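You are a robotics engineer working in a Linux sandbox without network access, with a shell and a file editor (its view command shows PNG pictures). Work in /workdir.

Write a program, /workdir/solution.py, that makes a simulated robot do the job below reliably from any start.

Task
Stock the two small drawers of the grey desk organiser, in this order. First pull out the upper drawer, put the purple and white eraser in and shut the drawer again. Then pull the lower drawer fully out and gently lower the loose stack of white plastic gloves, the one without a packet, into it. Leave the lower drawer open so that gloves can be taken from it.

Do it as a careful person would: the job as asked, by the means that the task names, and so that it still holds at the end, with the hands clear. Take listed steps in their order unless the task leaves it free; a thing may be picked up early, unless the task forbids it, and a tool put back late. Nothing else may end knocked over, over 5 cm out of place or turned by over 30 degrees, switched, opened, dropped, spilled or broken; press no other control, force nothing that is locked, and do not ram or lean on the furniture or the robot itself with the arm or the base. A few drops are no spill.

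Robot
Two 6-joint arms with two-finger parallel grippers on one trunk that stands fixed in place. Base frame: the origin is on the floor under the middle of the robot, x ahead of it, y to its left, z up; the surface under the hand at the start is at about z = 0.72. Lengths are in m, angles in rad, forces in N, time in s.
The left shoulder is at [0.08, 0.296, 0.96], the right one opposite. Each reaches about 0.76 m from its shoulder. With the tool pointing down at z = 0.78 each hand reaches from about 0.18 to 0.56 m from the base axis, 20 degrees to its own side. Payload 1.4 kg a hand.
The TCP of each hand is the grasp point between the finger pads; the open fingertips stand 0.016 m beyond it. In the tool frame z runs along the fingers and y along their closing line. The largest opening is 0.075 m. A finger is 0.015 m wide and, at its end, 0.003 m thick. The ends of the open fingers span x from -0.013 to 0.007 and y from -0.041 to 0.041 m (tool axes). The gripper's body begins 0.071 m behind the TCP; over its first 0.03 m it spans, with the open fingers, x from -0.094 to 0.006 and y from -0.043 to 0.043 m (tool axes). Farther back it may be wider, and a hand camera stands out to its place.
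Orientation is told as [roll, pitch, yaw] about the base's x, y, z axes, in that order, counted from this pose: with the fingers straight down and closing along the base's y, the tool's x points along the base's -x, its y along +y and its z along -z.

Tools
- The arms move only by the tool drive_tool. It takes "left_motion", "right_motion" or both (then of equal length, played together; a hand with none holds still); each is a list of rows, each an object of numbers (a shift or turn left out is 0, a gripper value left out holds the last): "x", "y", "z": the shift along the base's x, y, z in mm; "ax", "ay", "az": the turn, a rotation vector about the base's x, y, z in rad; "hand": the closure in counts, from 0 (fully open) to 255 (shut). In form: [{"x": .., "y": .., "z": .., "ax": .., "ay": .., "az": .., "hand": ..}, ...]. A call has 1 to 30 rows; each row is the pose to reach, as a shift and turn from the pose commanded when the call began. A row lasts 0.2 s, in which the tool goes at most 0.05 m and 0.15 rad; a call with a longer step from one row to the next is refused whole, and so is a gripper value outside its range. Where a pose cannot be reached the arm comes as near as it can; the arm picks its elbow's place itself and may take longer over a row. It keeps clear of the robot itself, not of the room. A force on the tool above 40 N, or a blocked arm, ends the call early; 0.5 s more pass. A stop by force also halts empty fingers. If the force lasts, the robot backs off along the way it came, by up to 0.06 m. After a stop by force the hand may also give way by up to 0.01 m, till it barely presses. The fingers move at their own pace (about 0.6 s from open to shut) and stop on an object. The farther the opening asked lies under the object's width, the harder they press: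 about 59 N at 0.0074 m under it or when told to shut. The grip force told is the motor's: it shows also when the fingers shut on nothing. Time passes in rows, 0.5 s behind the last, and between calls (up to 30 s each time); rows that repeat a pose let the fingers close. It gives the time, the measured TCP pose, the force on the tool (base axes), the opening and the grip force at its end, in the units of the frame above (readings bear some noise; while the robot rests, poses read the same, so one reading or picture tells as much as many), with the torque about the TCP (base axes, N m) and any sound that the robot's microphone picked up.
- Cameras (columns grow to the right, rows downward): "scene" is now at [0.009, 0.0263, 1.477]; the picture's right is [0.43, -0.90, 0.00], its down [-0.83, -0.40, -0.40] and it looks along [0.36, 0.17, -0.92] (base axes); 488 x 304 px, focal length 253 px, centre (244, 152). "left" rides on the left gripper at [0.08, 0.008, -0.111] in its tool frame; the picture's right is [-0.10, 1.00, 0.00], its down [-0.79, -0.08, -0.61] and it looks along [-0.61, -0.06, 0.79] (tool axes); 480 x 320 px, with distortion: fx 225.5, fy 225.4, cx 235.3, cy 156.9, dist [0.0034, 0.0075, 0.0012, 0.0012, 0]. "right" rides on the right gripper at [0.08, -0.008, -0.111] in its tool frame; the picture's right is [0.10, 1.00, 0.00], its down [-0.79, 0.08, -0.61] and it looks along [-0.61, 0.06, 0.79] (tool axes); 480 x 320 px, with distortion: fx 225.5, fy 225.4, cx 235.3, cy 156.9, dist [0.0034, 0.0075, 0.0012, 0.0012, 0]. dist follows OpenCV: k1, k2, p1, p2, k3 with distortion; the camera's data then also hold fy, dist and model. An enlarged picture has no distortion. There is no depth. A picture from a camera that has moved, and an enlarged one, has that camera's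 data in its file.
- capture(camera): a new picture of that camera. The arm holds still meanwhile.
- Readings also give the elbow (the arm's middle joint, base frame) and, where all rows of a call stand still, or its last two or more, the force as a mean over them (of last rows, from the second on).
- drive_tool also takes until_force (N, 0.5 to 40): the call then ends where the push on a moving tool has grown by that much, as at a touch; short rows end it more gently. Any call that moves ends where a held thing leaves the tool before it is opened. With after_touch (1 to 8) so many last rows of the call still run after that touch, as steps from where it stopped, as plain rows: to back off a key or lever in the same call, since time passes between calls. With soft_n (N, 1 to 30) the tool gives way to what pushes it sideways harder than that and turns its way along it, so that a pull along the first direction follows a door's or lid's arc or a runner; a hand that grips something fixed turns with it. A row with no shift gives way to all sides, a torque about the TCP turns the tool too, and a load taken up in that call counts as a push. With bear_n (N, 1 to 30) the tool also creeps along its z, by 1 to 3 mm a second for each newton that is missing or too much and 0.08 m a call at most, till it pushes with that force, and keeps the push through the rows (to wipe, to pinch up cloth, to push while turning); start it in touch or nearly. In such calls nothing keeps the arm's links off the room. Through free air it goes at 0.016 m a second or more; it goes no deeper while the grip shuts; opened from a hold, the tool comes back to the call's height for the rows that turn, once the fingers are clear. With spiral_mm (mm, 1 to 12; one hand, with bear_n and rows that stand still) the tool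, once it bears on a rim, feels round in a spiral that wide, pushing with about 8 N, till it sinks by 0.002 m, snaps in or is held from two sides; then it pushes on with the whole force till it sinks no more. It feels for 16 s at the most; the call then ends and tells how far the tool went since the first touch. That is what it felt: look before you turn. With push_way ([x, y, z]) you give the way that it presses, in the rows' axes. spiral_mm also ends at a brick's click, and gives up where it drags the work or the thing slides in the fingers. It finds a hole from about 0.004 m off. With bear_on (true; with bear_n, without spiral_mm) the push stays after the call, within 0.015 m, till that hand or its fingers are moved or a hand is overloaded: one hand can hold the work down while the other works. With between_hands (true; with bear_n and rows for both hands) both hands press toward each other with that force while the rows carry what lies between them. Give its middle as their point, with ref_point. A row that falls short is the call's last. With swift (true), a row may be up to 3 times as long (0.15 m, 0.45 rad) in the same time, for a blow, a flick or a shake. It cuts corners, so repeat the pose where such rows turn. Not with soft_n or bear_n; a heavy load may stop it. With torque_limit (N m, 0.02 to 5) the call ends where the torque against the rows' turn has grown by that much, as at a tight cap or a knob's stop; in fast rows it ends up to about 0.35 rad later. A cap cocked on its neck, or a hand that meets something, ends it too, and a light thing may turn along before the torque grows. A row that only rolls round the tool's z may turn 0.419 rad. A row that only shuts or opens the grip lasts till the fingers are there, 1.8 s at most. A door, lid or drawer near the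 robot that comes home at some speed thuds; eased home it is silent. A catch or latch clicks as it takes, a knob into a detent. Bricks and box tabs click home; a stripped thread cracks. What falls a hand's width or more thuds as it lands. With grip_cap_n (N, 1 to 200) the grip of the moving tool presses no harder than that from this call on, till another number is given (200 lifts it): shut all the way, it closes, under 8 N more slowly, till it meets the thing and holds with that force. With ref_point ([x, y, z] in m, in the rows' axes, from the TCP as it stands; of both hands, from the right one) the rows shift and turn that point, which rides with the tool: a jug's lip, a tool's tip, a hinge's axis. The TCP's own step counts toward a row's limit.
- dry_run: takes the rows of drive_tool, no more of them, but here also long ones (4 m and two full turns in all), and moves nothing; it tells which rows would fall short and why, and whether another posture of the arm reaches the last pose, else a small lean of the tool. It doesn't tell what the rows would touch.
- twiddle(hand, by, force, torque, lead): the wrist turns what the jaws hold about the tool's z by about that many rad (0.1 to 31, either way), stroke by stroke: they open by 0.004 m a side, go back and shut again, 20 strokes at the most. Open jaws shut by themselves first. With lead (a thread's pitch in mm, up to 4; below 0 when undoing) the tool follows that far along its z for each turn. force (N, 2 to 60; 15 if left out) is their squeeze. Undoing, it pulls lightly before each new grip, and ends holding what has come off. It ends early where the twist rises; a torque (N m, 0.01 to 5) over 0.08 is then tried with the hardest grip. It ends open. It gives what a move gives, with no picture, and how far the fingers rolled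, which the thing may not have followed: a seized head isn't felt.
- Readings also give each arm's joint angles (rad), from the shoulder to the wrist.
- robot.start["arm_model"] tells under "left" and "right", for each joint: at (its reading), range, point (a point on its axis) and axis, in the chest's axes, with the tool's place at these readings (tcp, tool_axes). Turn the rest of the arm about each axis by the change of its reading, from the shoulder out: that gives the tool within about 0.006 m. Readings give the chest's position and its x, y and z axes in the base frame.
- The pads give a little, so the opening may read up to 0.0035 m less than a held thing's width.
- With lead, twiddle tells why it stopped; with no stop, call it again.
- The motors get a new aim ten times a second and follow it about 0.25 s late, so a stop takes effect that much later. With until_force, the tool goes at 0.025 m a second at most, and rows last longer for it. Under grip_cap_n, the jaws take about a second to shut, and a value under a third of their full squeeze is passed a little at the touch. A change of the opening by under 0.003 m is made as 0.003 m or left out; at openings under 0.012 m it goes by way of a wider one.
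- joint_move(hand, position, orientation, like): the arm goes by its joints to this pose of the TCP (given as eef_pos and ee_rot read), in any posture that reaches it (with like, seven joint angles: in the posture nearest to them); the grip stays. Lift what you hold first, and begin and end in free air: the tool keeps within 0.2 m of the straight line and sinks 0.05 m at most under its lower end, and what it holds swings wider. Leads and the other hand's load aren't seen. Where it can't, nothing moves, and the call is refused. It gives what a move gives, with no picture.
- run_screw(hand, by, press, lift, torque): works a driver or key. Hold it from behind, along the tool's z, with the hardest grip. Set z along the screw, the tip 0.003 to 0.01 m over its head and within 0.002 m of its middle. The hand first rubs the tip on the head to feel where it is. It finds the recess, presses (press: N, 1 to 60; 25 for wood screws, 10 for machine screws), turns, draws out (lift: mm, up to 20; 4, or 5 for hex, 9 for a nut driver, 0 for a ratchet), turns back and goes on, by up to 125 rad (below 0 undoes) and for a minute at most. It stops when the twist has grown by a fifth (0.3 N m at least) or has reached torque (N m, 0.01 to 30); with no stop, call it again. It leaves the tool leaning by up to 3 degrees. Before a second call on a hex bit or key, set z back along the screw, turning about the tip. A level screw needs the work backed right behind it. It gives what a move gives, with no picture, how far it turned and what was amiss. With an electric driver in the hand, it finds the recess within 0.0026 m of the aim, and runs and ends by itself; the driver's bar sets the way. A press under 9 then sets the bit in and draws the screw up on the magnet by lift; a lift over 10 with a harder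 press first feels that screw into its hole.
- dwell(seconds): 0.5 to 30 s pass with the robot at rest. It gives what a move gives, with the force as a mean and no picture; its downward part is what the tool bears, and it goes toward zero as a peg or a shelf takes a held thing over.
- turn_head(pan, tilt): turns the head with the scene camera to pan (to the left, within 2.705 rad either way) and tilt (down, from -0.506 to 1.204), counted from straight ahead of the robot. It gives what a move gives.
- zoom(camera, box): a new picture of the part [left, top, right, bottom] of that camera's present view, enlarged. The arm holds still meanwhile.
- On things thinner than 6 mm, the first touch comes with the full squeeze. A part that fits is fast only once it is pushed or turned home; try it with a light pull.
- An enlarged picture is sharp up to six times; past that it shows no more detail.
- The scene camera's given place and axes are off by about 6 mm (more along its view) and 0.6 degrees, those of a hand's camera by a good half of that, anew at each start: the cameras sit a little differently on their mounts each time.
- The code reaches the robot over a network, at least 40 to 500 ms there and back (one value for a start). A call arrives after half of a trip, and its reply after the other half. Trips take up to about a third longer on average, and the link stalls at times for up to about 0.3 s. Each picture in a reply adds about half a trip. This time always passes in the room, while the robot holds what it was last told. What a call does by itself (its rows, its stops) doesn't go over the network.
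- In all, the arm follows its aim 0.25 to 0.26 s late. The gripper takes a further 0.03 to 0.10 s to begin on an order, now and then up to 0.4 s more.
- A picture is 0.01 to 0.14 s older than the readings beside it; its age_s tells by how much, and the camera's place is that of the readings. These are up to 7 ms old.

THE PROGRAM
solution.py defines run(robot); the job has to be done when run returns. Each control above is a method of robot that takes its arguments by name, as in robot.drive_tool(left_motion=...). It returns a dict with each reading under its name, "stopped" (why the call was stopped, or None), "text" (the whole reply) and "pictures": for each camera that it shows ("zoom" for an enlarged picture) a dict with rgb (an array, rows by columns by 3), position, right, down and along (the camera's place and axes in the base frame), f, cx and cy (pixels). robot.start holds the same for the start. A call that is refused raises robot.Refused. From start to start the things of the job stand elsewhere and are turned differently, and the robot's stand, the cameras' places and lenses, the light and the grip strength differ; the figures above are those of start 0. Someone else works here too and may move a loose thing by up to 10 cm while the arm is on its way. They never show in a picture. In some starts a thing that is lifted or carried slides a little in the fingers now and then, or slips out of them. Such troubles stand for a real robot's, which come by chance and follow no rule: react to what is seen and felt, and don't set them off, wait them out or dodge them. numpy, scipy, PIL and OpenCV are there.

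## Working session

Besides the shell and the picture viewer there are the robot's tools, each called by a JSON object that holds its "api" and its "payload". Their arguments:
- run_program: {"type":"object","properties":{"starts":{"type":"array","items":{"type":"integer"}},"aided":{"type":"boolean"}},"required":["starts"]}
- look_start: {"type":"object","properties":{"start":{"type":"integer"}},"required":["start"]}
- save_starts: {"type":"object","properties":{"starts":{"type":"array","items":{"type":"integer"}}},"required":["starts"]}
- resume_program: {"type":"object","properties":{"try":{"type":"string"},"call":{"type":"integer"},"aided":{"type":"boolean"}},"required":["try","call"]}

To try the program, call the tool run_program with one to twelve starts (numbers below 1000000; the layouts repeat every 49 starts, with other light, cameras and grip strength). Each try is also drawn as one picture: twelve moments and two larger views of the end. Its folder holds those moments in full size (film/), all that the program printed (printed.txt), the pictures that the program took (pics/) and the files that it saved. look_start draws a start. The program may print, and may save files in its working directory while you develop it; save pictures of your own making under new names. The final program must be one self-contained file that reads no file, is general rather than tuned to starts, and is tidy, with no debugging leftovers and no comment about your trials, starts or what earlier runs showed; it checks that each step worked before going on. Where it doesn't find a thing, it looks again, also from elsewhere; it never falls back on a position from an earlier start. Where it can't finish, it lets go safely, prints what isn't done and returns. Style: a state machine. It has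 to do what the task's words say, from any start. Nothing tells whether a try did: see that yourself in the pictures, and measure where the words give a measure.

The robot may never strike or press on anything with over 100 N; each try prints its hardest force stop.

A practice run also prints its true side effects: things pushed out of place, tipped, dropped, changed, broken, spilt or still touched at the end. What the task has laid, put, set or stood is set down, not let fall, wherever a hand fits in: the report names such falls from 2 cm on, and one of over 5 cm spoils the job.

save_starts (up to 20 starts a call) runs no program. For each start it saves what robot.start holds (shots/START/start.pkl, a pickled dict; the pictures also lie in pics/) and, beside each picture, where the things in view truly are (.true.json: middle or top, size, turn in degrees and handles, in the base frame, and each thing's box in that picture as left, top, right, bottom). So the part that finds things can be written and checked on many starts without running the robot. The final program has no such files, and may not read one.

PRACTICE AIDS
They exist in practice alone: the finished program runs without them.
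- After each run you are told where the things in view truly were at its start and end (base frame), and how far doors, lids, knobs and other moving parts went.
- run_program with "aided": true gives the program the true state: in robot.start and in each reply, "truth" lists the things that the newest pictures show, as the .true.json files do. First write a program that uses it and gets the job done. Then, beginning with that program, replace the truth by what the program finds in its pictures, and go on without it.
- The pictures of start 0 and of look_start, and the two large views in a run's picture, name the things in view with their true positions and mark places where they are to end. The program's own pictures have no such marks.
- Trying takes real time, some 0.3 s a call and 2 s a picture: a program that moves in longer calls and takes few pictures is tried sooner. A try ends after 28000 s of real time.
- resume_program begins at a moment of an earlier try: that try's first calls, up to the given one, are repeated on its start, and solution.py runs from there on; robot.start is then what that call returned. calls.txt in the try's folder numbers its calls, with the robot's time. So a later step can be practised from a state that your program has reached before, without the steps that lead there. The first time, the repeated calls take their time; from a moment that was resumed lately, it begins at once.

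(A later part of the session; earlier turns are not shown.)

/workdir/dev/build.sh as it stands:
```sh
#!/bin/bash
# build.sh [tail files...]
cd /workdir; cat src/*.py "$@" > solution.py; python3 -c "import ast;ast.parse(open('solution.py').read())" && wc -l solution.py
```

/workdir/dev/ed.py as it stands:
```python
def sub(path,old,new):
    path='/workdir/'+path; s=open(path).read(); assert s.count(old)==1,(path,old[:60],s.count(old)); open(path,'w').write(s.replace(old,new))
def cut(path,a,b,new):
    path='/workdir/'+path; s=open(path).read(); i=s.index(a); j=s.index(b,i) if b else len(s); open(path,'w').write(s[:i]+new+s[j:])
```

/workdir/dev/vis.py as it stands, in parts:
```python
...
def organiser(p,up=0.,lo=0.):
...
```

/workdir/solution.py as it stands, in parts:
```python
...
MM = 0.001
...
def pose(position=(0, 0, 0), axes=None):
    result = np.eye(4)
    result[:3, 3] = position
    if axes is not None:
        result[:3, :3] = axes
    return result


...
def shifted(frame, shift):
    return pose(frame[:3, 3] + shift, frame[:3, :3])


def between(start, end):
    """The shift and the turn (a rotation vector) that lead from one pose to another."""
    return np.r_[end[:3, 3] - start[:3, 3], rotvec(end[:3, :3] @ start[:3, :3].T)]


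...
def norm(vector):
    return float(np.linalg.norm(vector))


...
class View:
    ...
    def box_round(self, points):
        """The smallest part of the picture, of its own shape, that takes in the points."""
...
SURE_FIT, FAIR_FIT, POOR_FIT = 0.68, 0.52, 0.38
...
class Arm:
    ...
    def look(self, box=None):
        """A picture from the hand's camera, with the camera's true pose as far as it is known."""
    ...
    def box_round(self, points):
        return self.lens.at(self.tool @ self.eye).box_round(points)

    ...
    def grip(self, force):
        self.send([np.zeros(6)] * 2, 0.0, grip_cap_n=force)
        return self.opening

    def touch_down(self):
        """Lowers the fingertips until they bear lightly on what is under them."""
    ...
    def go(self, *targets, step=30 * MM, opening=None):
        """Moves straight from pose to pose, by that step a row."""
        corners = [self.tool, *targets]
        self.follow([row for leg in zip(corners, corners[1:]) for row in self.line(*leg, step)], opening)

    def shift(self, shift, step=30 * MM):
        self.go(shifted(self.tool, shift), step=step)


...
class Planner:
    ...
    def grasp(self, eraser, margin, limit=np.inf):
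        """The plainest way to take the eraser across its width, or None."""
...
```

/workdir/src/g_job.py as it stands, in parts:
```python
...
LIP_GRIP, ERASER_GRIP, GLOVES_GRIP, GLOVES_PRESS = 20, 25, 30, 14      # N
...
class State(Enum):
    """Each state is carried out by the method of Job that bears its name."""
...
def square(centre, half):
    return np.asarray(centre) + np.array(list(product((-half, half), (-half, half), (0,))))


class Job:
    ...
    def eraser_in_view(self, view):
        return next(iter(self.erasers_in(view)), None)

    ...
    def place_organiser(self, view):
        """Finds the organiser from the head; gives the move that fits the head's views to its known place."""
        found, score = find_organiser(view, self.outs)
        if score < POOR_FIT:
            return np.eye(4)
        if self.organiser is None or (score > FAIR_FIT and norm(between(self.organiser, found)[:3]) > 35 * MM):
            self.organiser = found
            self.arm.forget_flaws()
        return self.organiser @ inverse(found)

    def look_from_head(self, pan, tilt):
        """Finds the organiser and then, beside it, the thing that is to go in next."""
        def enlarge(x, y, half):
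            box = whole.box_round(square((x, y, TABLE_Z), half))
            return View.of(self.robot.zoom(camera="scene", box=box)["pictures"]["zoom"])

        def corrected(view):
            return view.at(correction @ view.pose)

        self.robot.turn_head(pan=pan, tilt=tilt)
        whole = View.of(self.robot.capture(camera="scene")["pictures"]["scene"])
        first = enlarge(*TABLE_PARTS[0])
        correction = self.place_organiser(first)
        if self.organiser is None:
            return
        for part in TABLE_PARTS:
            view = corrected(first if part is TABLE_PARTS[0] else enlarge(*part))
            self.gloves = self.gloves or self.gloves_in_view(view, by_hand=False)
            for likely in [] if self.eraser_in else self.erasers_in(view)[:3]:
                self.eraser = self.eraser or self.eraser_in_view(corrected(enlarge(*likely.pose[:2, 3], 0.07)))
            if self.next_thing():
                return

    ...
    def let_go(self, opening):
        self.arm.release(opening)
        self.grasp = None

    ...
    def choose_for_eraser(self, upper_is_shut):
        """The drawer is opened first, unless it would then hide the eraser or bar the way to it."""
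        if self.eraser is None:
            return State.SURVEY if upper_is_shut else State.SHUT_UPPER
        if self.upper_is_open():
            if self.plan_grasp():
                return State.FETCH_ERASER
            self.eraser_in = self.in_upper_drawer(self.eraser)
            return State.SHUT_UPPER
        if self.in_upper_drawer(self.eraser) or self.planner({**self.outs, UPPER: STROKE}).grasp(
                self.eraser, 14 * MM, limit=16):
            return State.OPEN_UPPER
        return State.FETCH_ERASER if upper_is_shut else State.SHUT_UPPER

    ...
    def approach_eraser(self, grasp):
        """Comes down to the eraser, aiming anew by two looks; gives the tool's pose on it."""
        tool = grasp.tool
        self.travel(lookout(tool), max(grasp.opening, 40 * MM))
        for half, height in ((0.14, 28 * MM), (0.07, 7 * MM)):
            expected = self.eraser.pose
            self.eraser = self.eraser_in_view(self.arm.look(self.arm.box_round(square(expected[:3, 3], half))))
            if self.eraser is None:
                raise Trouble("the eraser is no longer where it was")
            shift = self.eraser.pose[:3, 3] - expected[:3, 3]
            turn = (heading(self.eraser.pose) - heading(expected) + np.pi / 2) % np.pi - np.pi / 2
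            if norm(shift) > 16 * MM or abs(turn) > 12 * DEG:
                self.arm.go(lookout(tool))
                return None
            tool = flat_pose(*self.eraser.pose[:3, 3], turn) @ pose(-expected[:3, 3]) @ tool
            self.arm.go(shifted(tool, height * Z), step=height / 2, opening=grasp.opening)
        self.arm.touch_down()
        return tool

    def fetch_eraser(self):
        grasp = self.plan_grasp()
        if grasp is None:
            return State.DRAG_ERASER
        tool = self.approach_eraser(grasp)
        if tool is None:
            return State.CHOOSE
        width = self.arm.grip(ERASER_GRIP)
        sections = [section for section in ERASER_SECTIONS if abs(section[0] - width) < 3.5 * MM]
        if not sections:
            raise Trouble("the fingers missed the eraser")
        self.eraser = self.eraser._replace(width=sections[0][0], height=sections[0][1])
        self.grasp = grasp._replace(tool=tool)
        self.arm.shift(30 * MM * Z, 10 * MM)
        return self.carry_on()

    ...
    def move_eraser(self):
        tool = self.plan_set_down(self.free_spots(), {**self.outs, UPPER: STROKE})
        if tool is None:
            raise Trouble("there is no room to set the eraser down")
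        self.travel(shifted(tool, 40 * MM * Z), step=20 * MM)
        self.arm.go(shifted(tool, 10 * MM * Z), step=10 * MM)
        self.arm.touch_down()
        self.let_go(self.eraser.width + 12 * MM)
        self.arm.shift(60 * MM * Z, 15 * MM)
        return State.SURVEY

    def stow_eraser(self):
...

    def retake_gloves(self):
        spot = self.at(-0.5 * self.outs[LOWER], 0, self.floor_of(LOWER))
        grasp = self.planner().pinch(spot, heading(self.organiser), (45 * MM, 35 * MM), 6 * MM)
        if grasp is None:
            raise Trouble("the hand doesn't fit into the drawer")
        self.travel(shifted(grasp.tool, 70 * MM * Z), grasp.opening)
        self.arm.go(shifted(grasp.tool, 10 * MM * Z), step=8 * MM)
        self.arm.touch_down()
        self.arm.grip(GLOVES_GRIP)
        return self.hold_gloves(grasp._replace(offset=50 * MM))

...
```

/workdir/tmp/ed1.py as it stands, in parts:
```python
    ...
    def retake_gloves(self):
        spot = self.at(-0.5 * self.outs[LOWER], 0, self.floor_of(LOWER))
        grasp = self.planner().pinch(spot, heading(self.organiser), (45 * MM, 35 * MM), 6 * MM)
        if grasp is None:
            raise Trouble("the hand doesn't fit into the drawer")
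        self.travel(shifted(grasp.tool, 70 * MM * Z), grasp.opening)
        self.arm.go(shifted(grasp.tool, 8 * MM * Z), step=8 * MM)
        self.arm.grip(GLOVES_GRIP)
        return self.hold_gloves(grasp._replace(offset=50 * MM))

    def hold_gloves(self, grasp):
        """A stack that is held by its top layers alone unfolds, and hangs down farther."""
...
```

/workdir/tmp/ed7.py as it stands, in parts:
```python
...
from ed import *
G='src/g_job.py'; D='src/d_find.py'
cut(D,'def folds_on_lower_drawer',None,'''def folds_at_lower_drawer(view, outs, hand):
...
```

```bash
cd /workdir && python3 - <<'E'
import sys; sys.path.insert(0,'dev')
from ed import *
sub('src/g_job.py','''        self.arm.go(shifted(grasp.tool, 10 * MM * Z), step=8 * MM)
        self.arm.touch_down()
        self.arm.grip(GLOVES_GRIP)
''','''        self.arm.go(shifted(grasp.tool, 8 * MM * Z), step=8 * MM)
        if self.visits[State.RETAKE_GLOVES] > 1:
            self.arm.touch_down()
        self.arm.grip(GLOVES_GRIP)
''')
sub('src/g_job.py','''    def retake_gloves(self):
''','''    def retake_gloves(self):
        """Takes the gloves by their folds in the drawer or, failing that, off its floor."""
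''')
E
dev/build.sh; sed -n '/^class Job/,/    def look_from_hand/p' src/g_job.py | sed -n 1,40p; awk 'length>110{print FILENAME":"FNR": "length}' solution.py; grep -n "open(\|import \|print(" solution.py; grep -n -i "trial\|start [0-9]\|run [0-9]\|debug\|TODO" solution.py
```

```text
1636 solution.py
class Job:
    def __init__(self, robot):
        self.robot = robot
        self.arm, self.other_arm = Arm(robot, "left"), Arm(robot, "right")
        self.visits = Counter()
        self.organiser = None
        self.outs = {UPPER: 0.0, LOWER: 0.0}
        self.unsure = set()         # drawers that may have moved since they were measured
        self.eye_measured = False
        self.eraser = self.gloves = self.grasp = None
        self.sheets, self.packets = [], []
        self.eraser_in = self.gloves_taken = self.gloves_lowered = self.gloves_in = False

    def run(self):
        state = State.PREPARE
        while state is not State.DONE:
            self.visits[state] += 1
            if self.visits[state] > MOST_VISITS[state]:
                self.give_up()
                return
            try:
                state = getattr(self, state.name.lower())()
            except (Trouble, self.robot.Refused) as trouble:
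                print(f"Trouble while {state.value}: {trouble}.")
                state = State.RECOVER
        print("Done: the eraser is in the shut upper drawer and the gloves are in the open lower one.")

    # --- Seeing ------------------------------------------------------------------------------

    def at(self, x, y, z):
        return apply(self.organiser, (x, y, z))

    def floor_of(self, drawer):
        return DRAWER_RISE[drawer] + DRAWER_FLOOR_Z

    def planner(self, outs=None):
        return Planner(self.arm, self.organiser, outs or self.outs)

    def hand_in_view(self):
        return placed(hand_faces(self.arm.opening, self.grasp is not None), inverse(self.arm.eye))
solution.py:1203: 111
solution.py:1227: 111
solution.py:1423: 111
7:from collections import Counter, namedtuple
8:from contextlib import contextmanager, suppress
9:from dataclasses import dataclass, replace
10:from enum import Enum
11:from functools import lru_cache
12:from itertools import product
14:import cv2
15:import numpy as np
16:from scipy.optimize import least_squares
17:from scipy.spatial.transform import Rotation
1135:                print(f"Trouble while {state.value}: {trouble}.")
1137:        print("Done: the eraser is in the shut upper drawer and the gloves are in the open lower one.")
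1383:    def upper_is_open(self):
1403:        if self.upper_is_open():
1476:        return State.STOW_ERASER if self.upper_is_open() else State.MOVE_ERASER
1632:        print(f"Not done: {'; '.join(left)}.")
```

```bash
cd /workdir && python3 - <<'E'
import sys; sys.path.insert(0,'dev')
from ed import *
sub('src/g_job.py','''        self.eraser_in = self.gloves_taken = self.gloves_lowered = self.gloves_in = False
''','''        self.eraser_lowered = self.eraser_in = False
        self.gloves_taken = self.gloves_lowered = self.gloves_in = False
''')
sub('src/g_job.py','''        if self.eraser is None:
            return State.SURVEY if upper_is_shut else State.SHUT_UPPER
''','''        if self.eraser is None:
            self.eraser_in = self.eraser_lowered    # let go in the drawer, and nowhere on the table
            return State.SURVEY if upper_is_shut else State.SHUT_UPPER
''')
sub('src/g_job.py','''        self.grasp = grasp._replace(tool=tool)
''','''        self.grasp, self.eraser_lowered = grasp._replace(tool=tool), False
''')
sub('src/g_job.py','''        self.let_go(self.eraser.width + 12 * MM)
        self.arm.shift(75 * MM * Z, 15 * MM)
''','''        self.let_go(self.eraser.width + 12 * MM)
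        self.eraser_lowered = True
        self.arm.shift(75 * MM * Z, 15 * MM)
''')
sub('src/g_job.py','''        if self.organiser is None or (score > FAIR_FIT and norm(between(self.organiser, found)[:3]) > 35 * MM):
''','''        if self.organiser is None or (score > FAIR_FIT
                                      and norm(found[:3, 3] - self.organiser[:3, 3]) > 35 * MM):
''')
sub('src/g_job.py','''                self.eraser = self.eraser or self.eraser_in_view(corrected(enlarge(*likely.pose[:2, 3], 0.07)))
''','''                if self.eraser is None:
                    self.eraser = self.eraser_in_view(corrected(enlarge(*likely.pose[:2, 3], 0.07)))
''')
sub('src/g_job.py','''            self.eraser = self.eraser_in_view(self.arm.look(self.arm.box_round(square(expected[:3, 3], half))))
''','''            box = self.arm.box_round(square(expected[:3, 3], half))
            self.eraser = self.eraser_in_view(self.arm.look(box))
''')
E
dev/build.sh; awk 'length>110{print FILENAME":"FNR": "length}' solution.py; cp solution.py final_candidate_1.py
```

```text
1642 solution.py
```

{"api": "run_program", "payload": {"starts": [1001,2002,3003,4004,5005,6006,7007,8009,9011,10013,11015,12017]}}

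```text
start 1001: the program ran to its end; ended at 218 s after 90 calls; force stops 0; side effects: none; picture: runs/028_start1001/film.png
truly, at the start (base frame, m): upper organiser drawer middle [0.695, 0.188, 0.789], slid to 0.0 (shut 0.0, open 0.145); eraser middle [0.569, 0.409, 0.726], turned -73.0 degrees; upper drawer top [0.696, 0.188, 0.778], turned -90.0 degrees; lower organiser drawer middle [0.695, 0.188, 0.739], slid to 0.0 (shut 0.0, open 0.145); loose stack of plastic gloves middle [0.453, -0.021, 0.723], its own corners [[0.386, -0.078, 0.722], [0.519, -0.08, 0.723], [0.509, 0.059, 0.723], [0.378, 0.039, 0.722]], 100% lying open; pen middle [0.638, -0.415, 0.725], turned -84.0 degrees; pen middle [0.668, -0.41, 0.725], turned -94.0 degrees; marker pen middle [0.703, -0.42, 0.729], turned -87.0 degrees; glue stick middle [0.75, -0.372, 0.768], turned -70.0 degrees; antiseptic tube middle [0.8, -0.455, 0.776], turned -120.0 degrees
truly, at the end (base frame, m): upper organiser drawer middle [0.692, 0.189, 0.789], slid to 0.0 (shut 0.0, open 0.145); eraser middle [0.669, 0.19, 0.786], turned -2.0 degrees; lower organiser drawer middle [0.547, 0.192, 0.739], slid to 0.145 (shut 0.0, open 0.145); loose stack of plastic gloves middle [0.538, 0.191, 0.74], its own corners [[0.489, 0.148, 0.731], [0.593, 0.146, 0.732], [0.583, 0.225, 0.731], [0.472, 0.237, 0.731]], 78% lying open; lower drawer top [0.548, 0.192, 0.728], turned -91.0 degrees; packet of large gloves middle [0.561, 0.592, 0.723], its own corners [[0.447, 0.5, 0.721], [0.563, 0.505, 0.72], [0.563, 0.68, 0.72], [0.449, 0.684, 0.726]], 75% lying open
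truly, parts that move: upper organiser drawer slides from 0 (shut) to 145 (open) mm: 0 at the start, 0 to 140 on the way, 0 at the end; lower organiser drawer slides from 0 (shut) to 145 (open) mm: 0 at the start, 0 to 145 on the way, 145 at the end
Done: the eraser is in the shut upper drawer and the gloves are in the open lower one.

start 2002: the program ran to its end; ended at 219 s after 92 calls; force stops 0; side effects: none; picture: runs/028_start2002/film.png
truly, at the start (base frame, m): upper organiser drawer middle [0.695, 0.188, 0.789], slid to 0.0 (shut 0.0, open 0.145); eraser middle [0.407, 0.496, 0.726], turned -23.0 degrees; lower organiser drawer middle [0.695, 0.188, 0.739], slid to 0.0 (shut 0.0, open 0.145); loose stack of plastic gloves middle [0.453, -0.021, 0.723], its own corners [[0.386, -0.078, 0.722], [0.519, -0.08, 0.723], [0.509, 0.059, 0.723], [0.378, 0.039, 0.722]], 100% lying open; pen middle [0.638, -0.415, 0.725], turned -84.0 degrees; pen middle [0.668, -0.41, 0.725], turned -94.0 degrees; marker pen middle [0.703, -0.42, 0.729], turned -87.0 degrees; glue stick middle [0.75, -0.372, 0.768], turned -70.0 degrees; antiseptic tube middle [0.8, -0.455, 0.776], turned -120.0 degrees
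truly, at the end (base frame, m): upper organiser drawer middle [0.695, 0.191, 0.789], slid to 0.0 (shut 0.0, open 0.145); eraser middle [0.671, 0.193, 0.786], turned -2.0 degrees; lower organiser drawer middle [0.55, 0.196, 0.739], slid to 0.145 (shut 0.0, open 0.145); loose stack of plastic gloves middle [0.54, 0.195, 0.74], its own corners [[0.482, 0.154, 0.731], [0.599, 0.151, 0.739], [0.579, 0.217, 0.731], [0.479, 0.243, 0.731]], 82% lying open; lower drawer top [0.551, 0.196, 0.728], turned -92.0 degrees; packet of large gloves middle [0.561, 0.592, 0.723], its own corners [[0.447, 0.5, 0.721], [0.563, 0.505, 0.72], [0.563, 0.68, 0.72], [0.449, 0.684, 0.726]], 75% lying open
truly, parts that move: upper organiser drawer slides from 0 (shut) to 145 (open) mm: 0 at the start, 0 to 141.8 on the way, 0 at the end; lower organiser drawer slides from 0 (shut) to 145 (open) mm: 0 at the start, 0 to 145 on the way, 145 at the end
Done: the eraser is in the shut upper drawer and the gloves are in the open lower one.

start 3003: the program ran to its end; ended at 264 s after 96 calls; force stops 0; side effects: none; picture: runs/028_start3003/film.png
truly, at the start (base frame, m): upper organiser drawer middle [0.645, 0.188, 0.789], slid to 0.0 (shut 0.0, open 0.145); eraser middle [0.456, 0.432, 0.726], turned -81.0 degrees; upper drawer top [0.646, 0.188, 0.778], turned -90.0 degrees; lower organiser drawer middle [0.645, 0.188, 0.739], slid to 0.0 (shut 0.0, open 0.145); loose stack of plastic gloves middle [0.403, -0.021, 0.723], its own corners [[0.336, -0.078, 0.722], [0.469, -0.08, 0.723], [0.459, 0.059, 0.723], [0.328, 0.039, 0.722]], 100% lying open; pen middle [0.588, -0.415, 0.725], turned -84.0 degrees; pen middle [0.618, -0.41, 0.725], turned -94.0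 degrees; marker pen middle [0.653, -0.42, 0.729], turned -87.0 degrees; glue stick middle [0.7, -0.372, 0.768], turned -70.0 degrees; antiseptic tube middle [0.75, -0.455, 0.776], turned -120.0 degrees; lid middle [0.81, -0.445, 0.81], turned -130.0 degrees
truly, at the end (base frame, m): upper organiser drawer middle [0.644, 0.19, 0.789], slid to 0.0 (shut 0.0, open 0.145); eraser middle [0.616, 0.189, 0.786], turned 178.0 degrees; lower organiser drawer middle [0.499, 0.194, 0.739], slid to 0.145 (shut 0.0, open 0.145); loose stack of plastic gloves middle [0.49, 0.193, 0.743], its own corners [[0.434, 0.169, 0.731], [0.535, 0.148, 0.731], [0.532, 0.238, 0.731], [0.44, 0.239, 0.762]], 77% lying open; lower drawer top [0.5, 0.194, 0.728], turned -91.0 degrees; packet of large gloves middle [0.511, 0.592, 0.723], its own corners [[0.397, 0.5, 0.721], [0.513, 0.505, 0.72], [0.513, 0.68, 0.72], [0.399, 0.684, 0.726]], 75% lying open
truly, parts that move: upper organiser drawer slides from 0 (shut) to 145 (open) mm: 0 at the start, 0 to 140.8 on the way, 0 at the end; lower organiser drawer slides from 0 (shut) to 145 (open) mm: 0 at the start, 0 to 145 on the way, 145 at the end
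Done: the eraser is in the shut upper drawer and the gloves are in the open lower one.

start 4004: the program ran to its end; ended at 197 s after 92 calls; force stops 0; side effects: none; picture: runs/028_start4004/film.png
truly, at the start (base frame, m): upper organiser drawer middle [0.695, 0.138, 0.789], slid to 0.0 (shut 0.0, open 0.145); eraser middle [0.407, 0.255, 0.726], turned -21.0 degrees; lower organiser drawer middle [0.695, 0.138, 0.739], slid to 0.0 (shut 0.0, open 0.145); loose stack of plastic gloves middle [0.453, -0.071, 0.723], its own corners [[0.386, -0.128, 0.722], [0.518, -0.131, 0.723], [0.509, 0.009, 0.723], [0.378, -0.011, 0.722]], 100% lying open
truly, at the end (base frame, m): upper organiser drawer middle [0.698, 0.141, 0.789], slid to 0.0 (shut 0.0, open 0.145); eraser middle [0.68, 0.143, 0.786], turned -2.0 degrees; lower organiser drawer middle [0.553, 0.148, 0.739], slid to 0.145 (shut 0.0, open 0.145); loose stack of plastic gloves middle [0.542, 0.146, 0.739], its own corners [[0.481, 0.113, 0.731], [0.581, 0.102, 0.759], [0.587, 0.191, 0.733], [0.481, 0.196, 0.733]], 80% lying open; lower drawer top [0.554, 0.148, 0.728], turned -93.0 degrees; packet of large gloves middle [0.561, 0.542, 0.723], its own corners [[0.448, 0.449, 0.721], [0.563, 0.455, 0.72], [0.563, 0.63, 0.72], [0.449, 0.634, 0.726]], 75% lying open
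truly, parts that move: upper organiser drawer slides from 0 (shut) to 145 (open) mm: 0 at the start, 0 to 141.1 on the way, 0 at the end; lower organiser drawer slides from 0 (shut) to 145 (open) mm: 0 at the start, 0 to 145 on the way, 145 at the end
Done: the eraser is in the shut upper drawer and the gloves are in the open lower one.

start 5005: the program ran to its end; ended at 200 s after 91 calls; force stops 0; side effects: none; picture: runs/028_start5005/film.png
truly, at the start (base frame, m): upper organiser drawer middle [0.645, 0.138, 0.789], slid to 0.0 (shut 0.0, open 0.145); eraser middle [0.616, 0.443, 0.726], turned 172.0 degrees; lower organiser drawer middle [0.645, 0.138, 0.739], slid to 0.0 (shut 0.0, open 0.145); loose stack of plastic gloves middle [0.403, -0.071, 0.723], its own corners [[0.336, -0.128, 0.722], [0.469, -0.13, 0.723], [0.459, 0.009, 0.723], [0.328, -0.011, 0.722]], 100% lying open; packet of large gloves middle [0.511, 0.542, 0.723], its own corners [[0.397, 0.45, 0.721], [0.513, 0.455, 0.72], [0.513, 0.63, 0.72], [0.399, 0.634, 0.726]], 75% lying open
truly, at the end (base frame, m): upper organiser drawer middle [0.641, 0.14, 0.789], slid to 0.0 (shut 0.0, open 0.145); eraser middle [0.611, 0.141, 0.786], turned 179.0 degrees; lower organiser drawer middle [0.496, 0.141, 0.739], slid to 0.145 (shut 0.0, open 0.145); loose stack of plastic gloves middle [0.483, 0.143, 0.74], its own corners [[0.426, 0.098, 0.731], [0.536, 0.096, 0.731], [0.534, 0.183, 0.732], [0.423, 0.187, 0.755]], 79% lying open; lower drawer top [0.497, 0.141, 0.728], turned -91.0 degrees; packet of large gloves middle [0.511, 0.542, 0.723], its own corners [[0.397, 0.45, 0.721], [0.513, 0.455, 0.72], [0.513, 0.63, 0.72], [0.399, 0.634, 0.726]],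 75% lying open
truly, parts that move: upper organiser drawer slides from 0 (shut) to 145 (open) mm: 0 at the start, 0 to 139.4 on the way, 0 at the end; lower organiser drawer slides from 0 (shut) to 145 (open) mm: 0 at the start, 0 to 145 on the way, 145 at the end
Done: the eraser is in the shut upper drawer and the gloves are in the open lower one.

start 6006: the program ran to its end; ended at 271 s after 116 calls; force stops 0; side effects: none; picture: runs/028_start6006/film.png
truly, at the start (base frame, m): upper organiser drawer middle [0.745, 0.138, 0.789], slid to 0.0 (shut 0.0, open 0.145); eraser middle [0.473, 0.118, 0.726], turned 72.0 degrees; lower organiser drawer middle [0.745, 0.138, 0.739], slid to 0.0 (shut 0.0, open 0.145); loose stack of plastic gloves middle [0.503, -0.071, 0.723], its own corners [[0.436, -0.128, 0.722], [0.568, -0.131, 0.723], [0.559, 0.009, 0.723], [0.428, -0.011, 0.722]], 100% lying open
truly, at the end (base frame, m): upper organiser drawer middle [0.746, 0.14, 0.789], slid to 0.0 (shut 0.0, open 0.145); eraser middle [0.715, 0.14, 0.786], turned 179.0 degrees; lower organiser drawer middle [0.601, 0.143, 0.739], slid to 0.145 (shut 0.0, open 0.145); loose stack of plastic gloves middle [0.59, 0.141, 0.74], its own corners [[0.532, 0.1, 0.731], [0.658, 0.098, 0.734], [0.616, 0.187, 0.731], [0.519, 0.189, 0.734]], 81% lying open; lower drawer top [0.602, 0.143, 0.728], turned -91.0 degrees
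truly, parts that move: upper organiser drawer slides from 0 (shut) to 145 (open) mm: 0 at the start, 0 to 140.4 on the way, 0 at the end; lower organiser drawer slides from 0 (shut) to 145 (open) mm: 0 at the start, 0 to 145 on the way, 145 at the end
Trouble while putting the eraser in: the eraser isn't seen in the drawer.
Done: the eraser is in the shut upper drawer and the gloves are in the open lower one.

start 7007: the program ran to its end; ended at 205 s after 88 calls; force stops 0; side effects: none; picture: runs/028_start7007/film.png
truly, at the start (base frame, m): upper organiser drawer middle [0.645, 0.188, 0.789], slid to 0.0 (shut 0.0, open 0.145); eraser middle [0.382, 0.304, 0.726], turned 136.0 degrees; lower organiser drawer middle [0.645, 0.188, 0.739], slid to 0.0 (shut 0.0, open 0.145); loose stack of plastic gloves middle [0.403, -0.021, 0.723], its own corners [[0.336, -0.078, 0.722], [0.469, -0.08, 0.723], [0.459, 0.059, 0.723], [0.328, 0.039, 0.722]], 100% lying open; pen middle [0.588, -0.415, 0.725], turned -84.0 degrees; pen middle [0.618, -0.41, 0.725], turned -94.0 degrees; marker pen middle [0.653, -0.42, 0.729], turned -87.0 degrees; glue stick middle [0.7, -0.372, 0.768], turned -70.0 degrees; antiseptic tube middle [0.75, -0.455, 0.776], turned -120.0 degrees; lid middle [0.81, -0.445, 0.81], turned -130.0 degrees
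truly, at the end (base frame, m): upper organiser drawer middle [0.641, 0.19, 0.789], slid to 0.0002 (shut 0.0, open 0.145); eraser middle [0.621, 0.19, 0.786], turned 178.0 degrees; lower organiser drawer middle [0.496, 0.193, 0.739], slid to 0.145 (shut 0.0, open 0.145); loose stack of plastic gloves middle [0.482, 0.194, 0.741], its own corners [[0.441, 0.163, 0.731], [0.511, 0.148, 0.731], [0.52, 0.237, 0.733], [0.418, 0.239, 0.732]], 77% lying open; lower drawer top [0.497, 0.193, 0.728], turned -91.0 degrees; packet of large gloves middle [0.511, 0.592, 0.723], its own corners [[0.397, 0.5, 0.721], [0.513, 0.505, 0.72], [0.513, 0.68, 0.72], [0.399, 0.684, 0.726]], 75% lying open
truly, parts that move: upper organiser drawer slides from 0 (shut) to 145 (open) mm: 0 at the start, 0 to 141.2 on the way, 0.2 at the end; lower organiser drawer slides from 0 (shut) to 145 (open) mm: 0 at the start, 0 to 145 on the way, 145 at the end
Done: the eraser is in the shut upper drawer and the gloves are in the open lower one.

start 8009: the program ran to its end; ended at 263 s after 102 calls; force stops 0; side effects: none; picture: runs/028_start8009/film.png
truly, at the start (base frame, m): upper organiser drawer middle [0.695, 0.188, 0.789], slid to 0.0 (shut 0.0, open 0.145); eraser middle [0.348, 0.255, 0.726], turned -114.0 degrees; upper drawer top [0.696, 0.188, 0.778], turned -90.0 degrees; lower organiser drawer middle [0.695, 0.188, 0.739], slid to 0.0 (shut 0.0, open 0.145); loose stack of plastic gloves middle [0.453, -0.021, 0.723], its own corners [[0.386, -0.078, 0.722], [0.519, -0.08, 0.723], [0.509, 0.059, 0.723], [0.378, 0.039, 0.722]], 100% lying open; pen middle [0.638, -0.415, 0.725], turned -84.0 degrees; pen middle [0.668, -0.41, 0.725], turned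 -94.0 degrees; marker pen middle [0.703, -0.42, 0.729], turned -87.0 degrees; glue stick middle [0.75, -0.372, 0.768], turned -70.0 degrees
truly, at the end (base frame, m): upper organiser drawer middle [0.694, 0.19, 0.789], slid to 0.0 (shut 0.0, open 0.145); eraser middle [0.672, 0.189, 0.786], turned 178.0 degrees; lower organiser drawer middle [0.549, 0.193, 0.739], slid to 0.145 (shut 0.0, open 0.145); loose stack of plastic gloves middle [0.54, 0.19, 0.74], its own corners [[0.478, 0.151, 0.736], [0.597, 0.147, 0.733], [0.564, 0.227, 0.731], [0.476, 0.238, 0.732]], 81% lying open; lower drawer top [0.55, 0.193, 0.728], turned -91.0 degrees; packet of large gloves middle [0.561, 0.592, 0.723], its own corners [[0.447, 0.5, 0.721], [0.563, 0.505, 0.72], [0.563, 0.68, 0.72], [0.449, 0.684, 0.726]], 75% lying open
truly, parts that move: upper organiser drawer slides from 0 (shut) to 145 (open) mm: 0 at the start, 0 to 142.5 on the way, 0 at the end; lower organiser drawer slides from 0 (shut) to 145 (open) mm: 0 at the start, 0 to 145 on the way, 145 at the end
Trouble while picking up the eraser: the eraser is no longer where it was.
Done: the eraser is in the shut upper drawer and the gloves are in the open lower one.

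start 9011: the program ran to its end; ended at 216 s after 92 calls; force stops 0; side effects: none; picture: runs/028_start9011/film.png
truly, at the start (base frame, m): upper organiser drawer middle [0.695, 0.188, 0.789], slid to 0.0 (shut 0.0, open 0.145); eraser middle [0.445, 0.306, 0.726], turned 94.0 degrees; lower organiser drawer middle [0.695, 0.188, 0.739], slid to 0.0 (shut 0.0, open 0.145); loose stack of plastic gloves middle [0.453, -0.021, 0.723], its own corners [[0.386, -0.078, 0.722], [0.518, -0.081, 0.723], [0.509, 0.059, 0.723], [0.378, 0.039, 0.722]], 100% lying open
truly, at the end (base frame, m): upper organiser drawer middle [0.699, 0.19, 0.789], slid to 0.0 (shut 0.0, open 0.145); eraser middle [0.673, 0.192, 0.786], turned 178.0 degrees; lower organiser drawer middle [0.554, 0.196, 0.739], slid to 0.145 (shut 0.0, open 0.145); loose stack of plastic gloves middle [0.545, 0.195, 0.741], its own corners [[0.486, 0.155, 0.744], [0.604, 0.15, 0.736], [0.572, 0.24, 0.765], [0.486, 0.243, 0.758]], 78% lying open; lower drawer top [0.555, 0.196, 0.728], turned -92.0 degrees; packet of large gloves middle [0.561, 0.592, 0.723], its own corners [[0.448, 0.499, 0.721], [0.563, 0.505, 0.72], [0.563, 0.68, 0.72], [0.449, 0.684, 0.726]], 75% lying open
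truly, parts that move: upper organiser drawer slides from 0 (shut) to 145 (open) mm: 0 at the start, 0 to 142 on the way, 0 at the end; lower organiser drawer slides from 0 (shut) to 145 (open) mm: 0 at the start, 0 to 145 on the way, 145 at the end
Done: the eraser is in the shut upper drawer and the gloves are in the open lower one.

start 10013: the program ran to its end; ended at 209 s after 90 calls; force stops 0; side effects: none; picture: runs/028_start10013/film.png
truly, at the start (base frame, m): upper organiser drawer middle [0.645, 0.188, 0.789], slid to 0.0 (shut 0.0, open 0.145); eraser middle [0.264, 0.456, 0.726], turned 41.0 degrees; lower organiser drawer middle [0.645, 0.188, 0.739], slid to 0.0 (shut 0.0, open 0.145); loose stack of plastic gloves middle [0.403, -0.021, 0.723], its own corners [[0.336, -0.078, 0.722], [0.469, -0.08, 0.723], [0.459, 0.059, 0.723], [0.328, 0.039, 0.722]], 100% lying open; lower drawer top [0.646, 0.188, 0.728], turned -90.0 degrees; pen middle [0.588, -0.415, 0.725], turned -84.0 degrees; pen middle [0.618, -0.41, 0.725], turned -94.0 degrees; marker pen middle [0.653, -0.42, 0.729], turned -87.0 degrees; glue stick middle [0.7, -0.372, 0.768], turned -70.0 degrees; packet of large gloves middle [0.511, 0.592, 0.723], its own corners [[0.397, 0.5, 0.721], [0.513, 0.505, 0.72], [0.513, 0.68, 0.72], [0.399, 0.684, 0.726]], 75% lying open
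truly, at the end (base frame, m): upper organiser drawer middle [0.643, 0.19, 0.789], slid to 0.0 (shut 0.0, open 0.145); eraser middle [0.621, 0.192, 0.786], turned -2.0 degrees; lower organiser drawer middle [0.498, 0.193, 0.739], slid to 0.145 (shut 0.0, open 0.145); loose stack of plastic gloves middle [0.489, 0.193, 0.744], its own corners [[0.427, 0.157, 0.731], [0.531, 0.148, 0.731], [0.538, 0.226, 0.731], [0.433, 0.19, 0.731]], 73% lying open; lower drawer top [0.499, 0.193, 0.728], turned -91.0 degrees; packet of large gloves middle [0.511, 0.592, 0.723], its own corners [[0.397, 0.5, 0.721], [0.513, 0.505, 0.72], [0.513, 0.68, 0.72], [0.399, 0.684, 0.726]], 75% lying open
truly, parts that move: upper organiser drawer slides from 0 (shut) to 145 (open) mm: 0 at the start, 0 to 140.9 on the way, 0 at the end; lower organiser drawer slides from 0 (shut) to 145 (open) mm: 0 at the start, 0 to 145 on the way, 145 at the end
Done: the eraser is in the shut upper drawer and the gloves are in the open lower one.

start 11015: the program ran to its end; ended at 208 s after 94 calls; force stops 0; side effects: none; picture: runs/028_start11015/film.png
truly, at the start (base frame, m): upper organiser drawer middle [0.695, 0.238, 0.789], slid to 0.0 (shut 0.0, open 0.145); eraser middle [0.445, 0.453, 0.726], turned -54.0 degrees; lower organiser drawer middle [0.695, 0.238, 0.739], slid to 0.0 (shut 0.0, open 0.145); loose stack of plastic gloves middle [0.453, 0.029, 0.723], its own corners [[0.386, -0.028, 0.722], [0.519, -0.03, 0.723], [0.509, 0.109, 0.723], [0.378, 0.089, 0.722]], 100% lying open; lower drawer top [0.696, 0.238, 0.728], turned -90.0 degrees; pen middle [0.638, -0.365, 0.725], turned -84.0 degrees; pen middle [0.668, -0.36, 0.725], turned -94.0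 degrees; marker pen middle [0.703, -0.37, 0.729], turned -87.0 degrees; glue stick middle [0.75, -0.322, 0.768], turned -70.0 degrees; antiseptic tube middle [0.8, -0.405, 0.776], turned -120.0 degrees
truly, at the end (base frame, m): upper organiser drawer middle [0.692, 0.241, 0.789], slid to 0.0 (shut 0.0, open 0.145); eraser middle [0.669, 0.242, 0.786], turned -2.0 degrees; lower organiser drawer middle [0.547, 0.245, 0.739], slid to 0.145 (shut 0.0, open 0.145); loose stack of plastic gloves middle [0.537, 0.245, 0.739], its own corners [[0.473, 0.202, 0.731], [0.589, 0.199, 0.75], [0.585, 0.273, 0.731], [0.485, 0.291, 0.757]], 81% lying open; lower drawer top [0.548, 0.245, 0.728], turned -91.0 degrees
truly, parts that move: upper organiser drawer slides from 0 (shut) to 145 (open) mm: 0 at the start, 0 to 140.4 on the way, 0 at the end; lower organiser drawer slides from 0 (shut) to 145 (open) mm: 0 at the start, 0 to 145 on the way, 145 at the end
Done: the eraser is in the shut upper drawer and the gloves are in the open lower one.

start 12017: the program ran to its end; ended at 209 s after 90 calls; force stops 0; side effects: none; picture: runs/028_start12017/film.png
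truly, at the start (base frame, m): upper organiser drawer middle [0.645, 0.188, 0.789], slid to 0.0 (shut 0.0, open 0.145); eraser middle [0.286, 0.239, 0.726], turned -123.0 degrees; lower organiser drawer middle [0.645, 0.188, 0.739], slid to 0.0 (shut 0.0, open 0.145); loose stack of plastic gloves middle [0.403, -0.021, 0.723], its own corners [[0.336, -0.078, 0.722], [0.469, -0.08, 0.723], [0.459, 0.059, 0.723], [0.328, 0.039, 0.722]], 100% lying open; pen middle [0.588, -0.415, 0.725], turned -84.0 degrees; pen middle [0.618, -0.41, 0.725], turned -94.0 degrees; marker pen middle [0.653, -0.42, 0.729], turned -87.0 degrees; glue stick middle [0.7, -0.372, 0.768], turned -70.0 degrees; antiseptic tube middle [0.75, -0.455, 0.776], turned -120.0 degrees; lid middle [0.81, -0.445, 0.81], turned -130.0 degrees
truly, at the end (base frame, m): upper organiser drawer middle [0.644, 0.19, 0.789], slid to 0.0 (shut 0.0, open 0.145); eraser middle [0.619, 0.191, 0.786], turned 178.0 degrees; lower organiser drawer middle [0.499, 0.193, 0.739], slid to 0.145 (shut 0.0, open 0.145); loose stack of plastic gloves middle [0.49, 0.189, 0.74], its own corners [[0.424, 0.15, 0.731], [0.544, 0.148, 0.742], [0.531, 0.237, 0.733], [0.436, 0.239, 0.753]], 83% lying open; lower drawer top [0.5, 0.193, 0.728], turned -91.0 degrees; packet of large gloves middle [0.511, 0.592, 0.723], its own corners [[0.397, 0.5, 0.721], [0.513, 0.505, 0.72], [0.513, 0.68, 0.72], [0.399, 0.684, 0.726]], 75% lying open
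truly, parts that move: upper organiser drawer slides from 0 (shut) to 145 (open) mm: 0 at the start, 0 to 140.9 on the way, 0 at the end; lower organiser drawer slides from 0 (shut) to 145 (open) mm: 0 at the start, 0 to 145 on the way, 145 at the end
Done: the eraser is in the shut upper drawer and the gloves are in the open lower one.
```

```bash
cd /workdir; cmp solution.py final_candidate_1.py && echo same; wc -l solution.py; ls runs | grep '^028'; for d in runs/028_*; do echo "== $d"; cat $d/printed.txt; done
```

```text
same
1642 solution.py
028_start1001
028_start10013
028_start11015
028_start12017
028_start2002
028_start3003
028_start4004
028_start5005
028_start6006
028_start7007
028_start8009
028_start9011
== runs/028_start1001
Done: the eraser is in the shut upper drawer and the gloves are in the open lower one.
== runs/028_start10013
Done: the eraser is in the shut upper drawer and the gloves are in the open lower one.
== runs/028_start11015
Done: the eraser is in the shut upper drawer and the gloves are in the open lower one.
== runs/028_start12017
Done: the eraser is in the shut upper drawer and the gloves are in the open lower one.
== runs/028_start2002
Done: the eraser is in the shut upper drawer and the gloves are in the open lower one.
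== runs/028_start3003
Done: the eraser is in the shut upper drawer and the gloves are in the open lower one.
== runs/028_start4004
Done: the eraser is in the shut upper drawer and the gloves are in the open lower one.
== runs/028_start5005
Done: the eraser is in the shut upper drawer and the gloves are in the open lower one.
== runs/028_start6006
Trouble while putting the eraser in: the eraser isn't seen in the drawer.
Done: the eraser is in the shut upper drawer and the gloves are in the open lower one.
== runs/028_start7007
Done: the eraser is in the shut upper drawer and the gloves are in the open lower one.
== runs/028_start8009
Trouble while picking up the eraser: the eraser is no longer where it was.
Done: the eraser is in the shut upper drawer and the gloves are in the open lower one.
== runs/028_start9011
Done: the eraser is in the shut upper drawer and the gloves are in the open lower one.
```

View /workdir/runs/028_start6006/film.png

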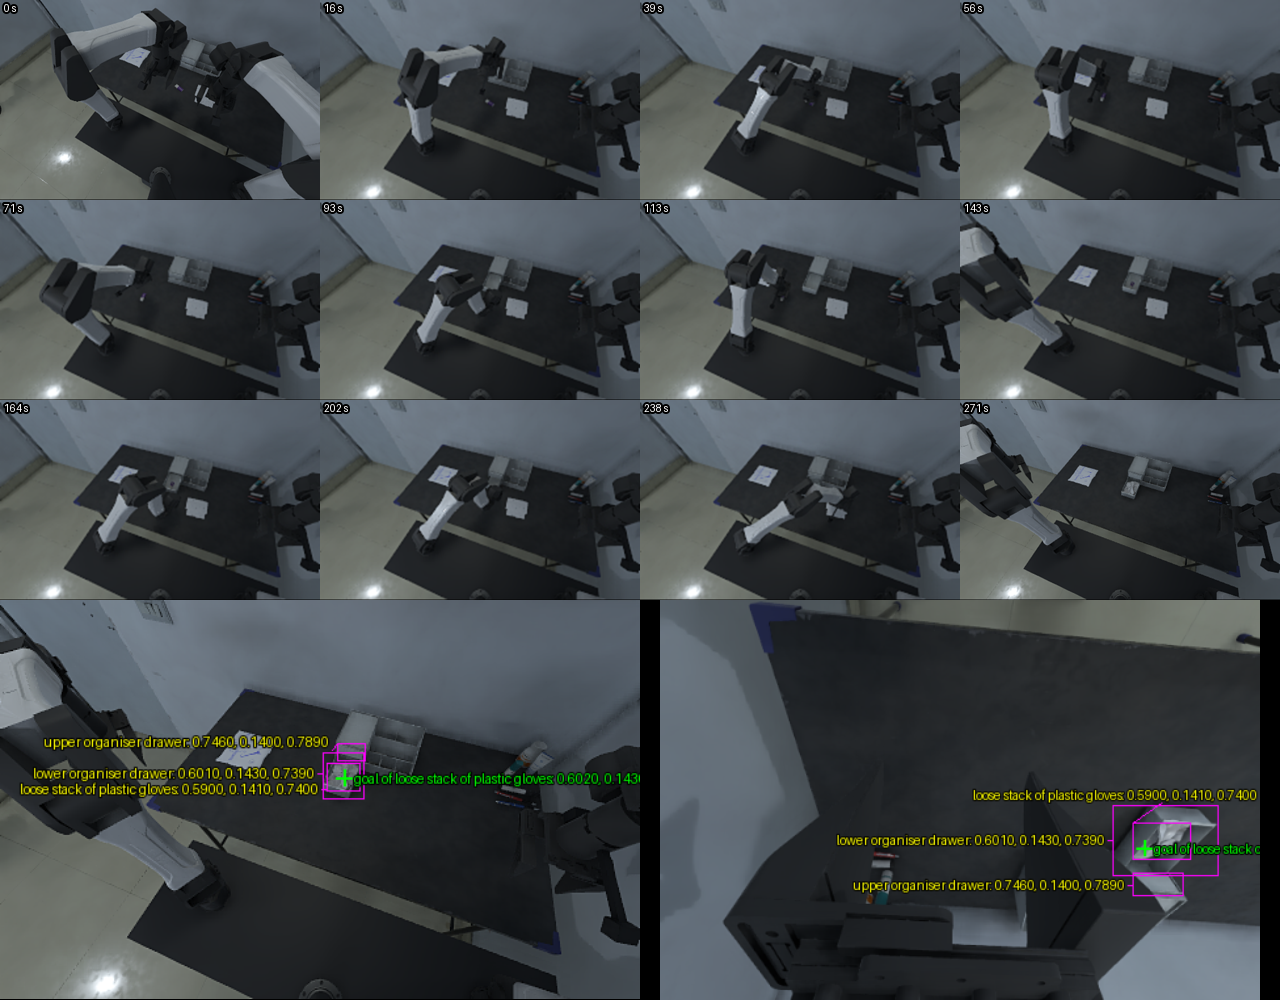

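```bash
cd /workdir; cut -c1-150 runs/028_start6006/calls.txt | sed -n 55,130p; ls runs/028_start6006/pics | grep png | tr '\n' ' '
```

```text
55 125.4 s drive_tool
56 125.5 s zoom
57 129.1 s drive_tool
58 131.6 s drive_tool
59 132.9 s drive_tool
60 135.0 s drive_tool
61 135.1 s zoom
62 136.4 s dwell
63 137.6 s drive_tool
64 142.7 s drive_tool
65 143.9 s turn_head
66 144.0 s capture
67 144.2 s zoom
68 145.6 s zoom
69 153.2 s drive_tool
70 157.0 s drive_tool
71 157.1 s zoom
72 160.5 s drive_tool
73 160.6 s zoom
74 164.2 s drive_tool
75 166.1 s drive_tool
76 170.4 s drive_tool
77 170.6 s zoom
78 178.6 s drive_tool
79 180.5 s drive_tool
80 180.7 s zoom
81 183.1 s drive_tool
82 186.4 s drive_tool
83 186.6 s zoom
84 190.1 s drive_tool
85 190.3 s zoom
86 193.8 s drive_tool
87 195.7 s drive_tool
88 197.2 s drive_tool
89 197.4 s zoom
90 202.2 s drive_tool
91 202.3 s zoom
92 208.0 s drive_tool
93 208.2 s zoom
94 210.9 s drive_tool
95 212.8 s drive_tool
96 213.0 s zoom
97 216.6 s drive_tool
98 223.3 s drive_tool
99 224.6 s drive_tool
100 224.8 s zoom
101 229.2 s drive_tool
102 229.4 s zoom
103 233.7 s drive_tool
104 233.9 s zoom
105 236.2 s drive_tool
106 237.7 s drive_tool
107 241.8 s drive_tool
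108 243.3 s drive_tool
109 247.3 s drive_tool
110 251.6 s drive_tool
111 258.1 s drive_tool
112 259.5 s drive_tool
113 262.6 s drive_tool
114 264.9 s drive_tool
115 265.1 s zoom
116 271.1 s drive_tool
000_left.png 000_right.png 000_scene.png 005_scene.png 006_zoom.png 007_zoom.png 010_zoom.png 011_zoom.png 015_zoom.png 017_zoom.png 036_scene.png 037_zoom.png 038_zoom.png 042_zoom.png 045_zoom.png 050_zoom.png 052_zoom.png 055_zoom.png 059_zoom.png 062_zoom.png 064_zoom.png 073_zoom.png 079_zoom.png 085_scene.png 086_zoom.png 087_zoom.png 091_zoom.png 093_zoom.png 098_zoom.png 102_zoom.png 105_zoom.png 108_zoom.png 112_zoom.png 115_zoom.png 117_zoom.png 121_zoom.png 126_zoom.png 128_zoom.png 130_zoom.png 144_zoom.png 
```

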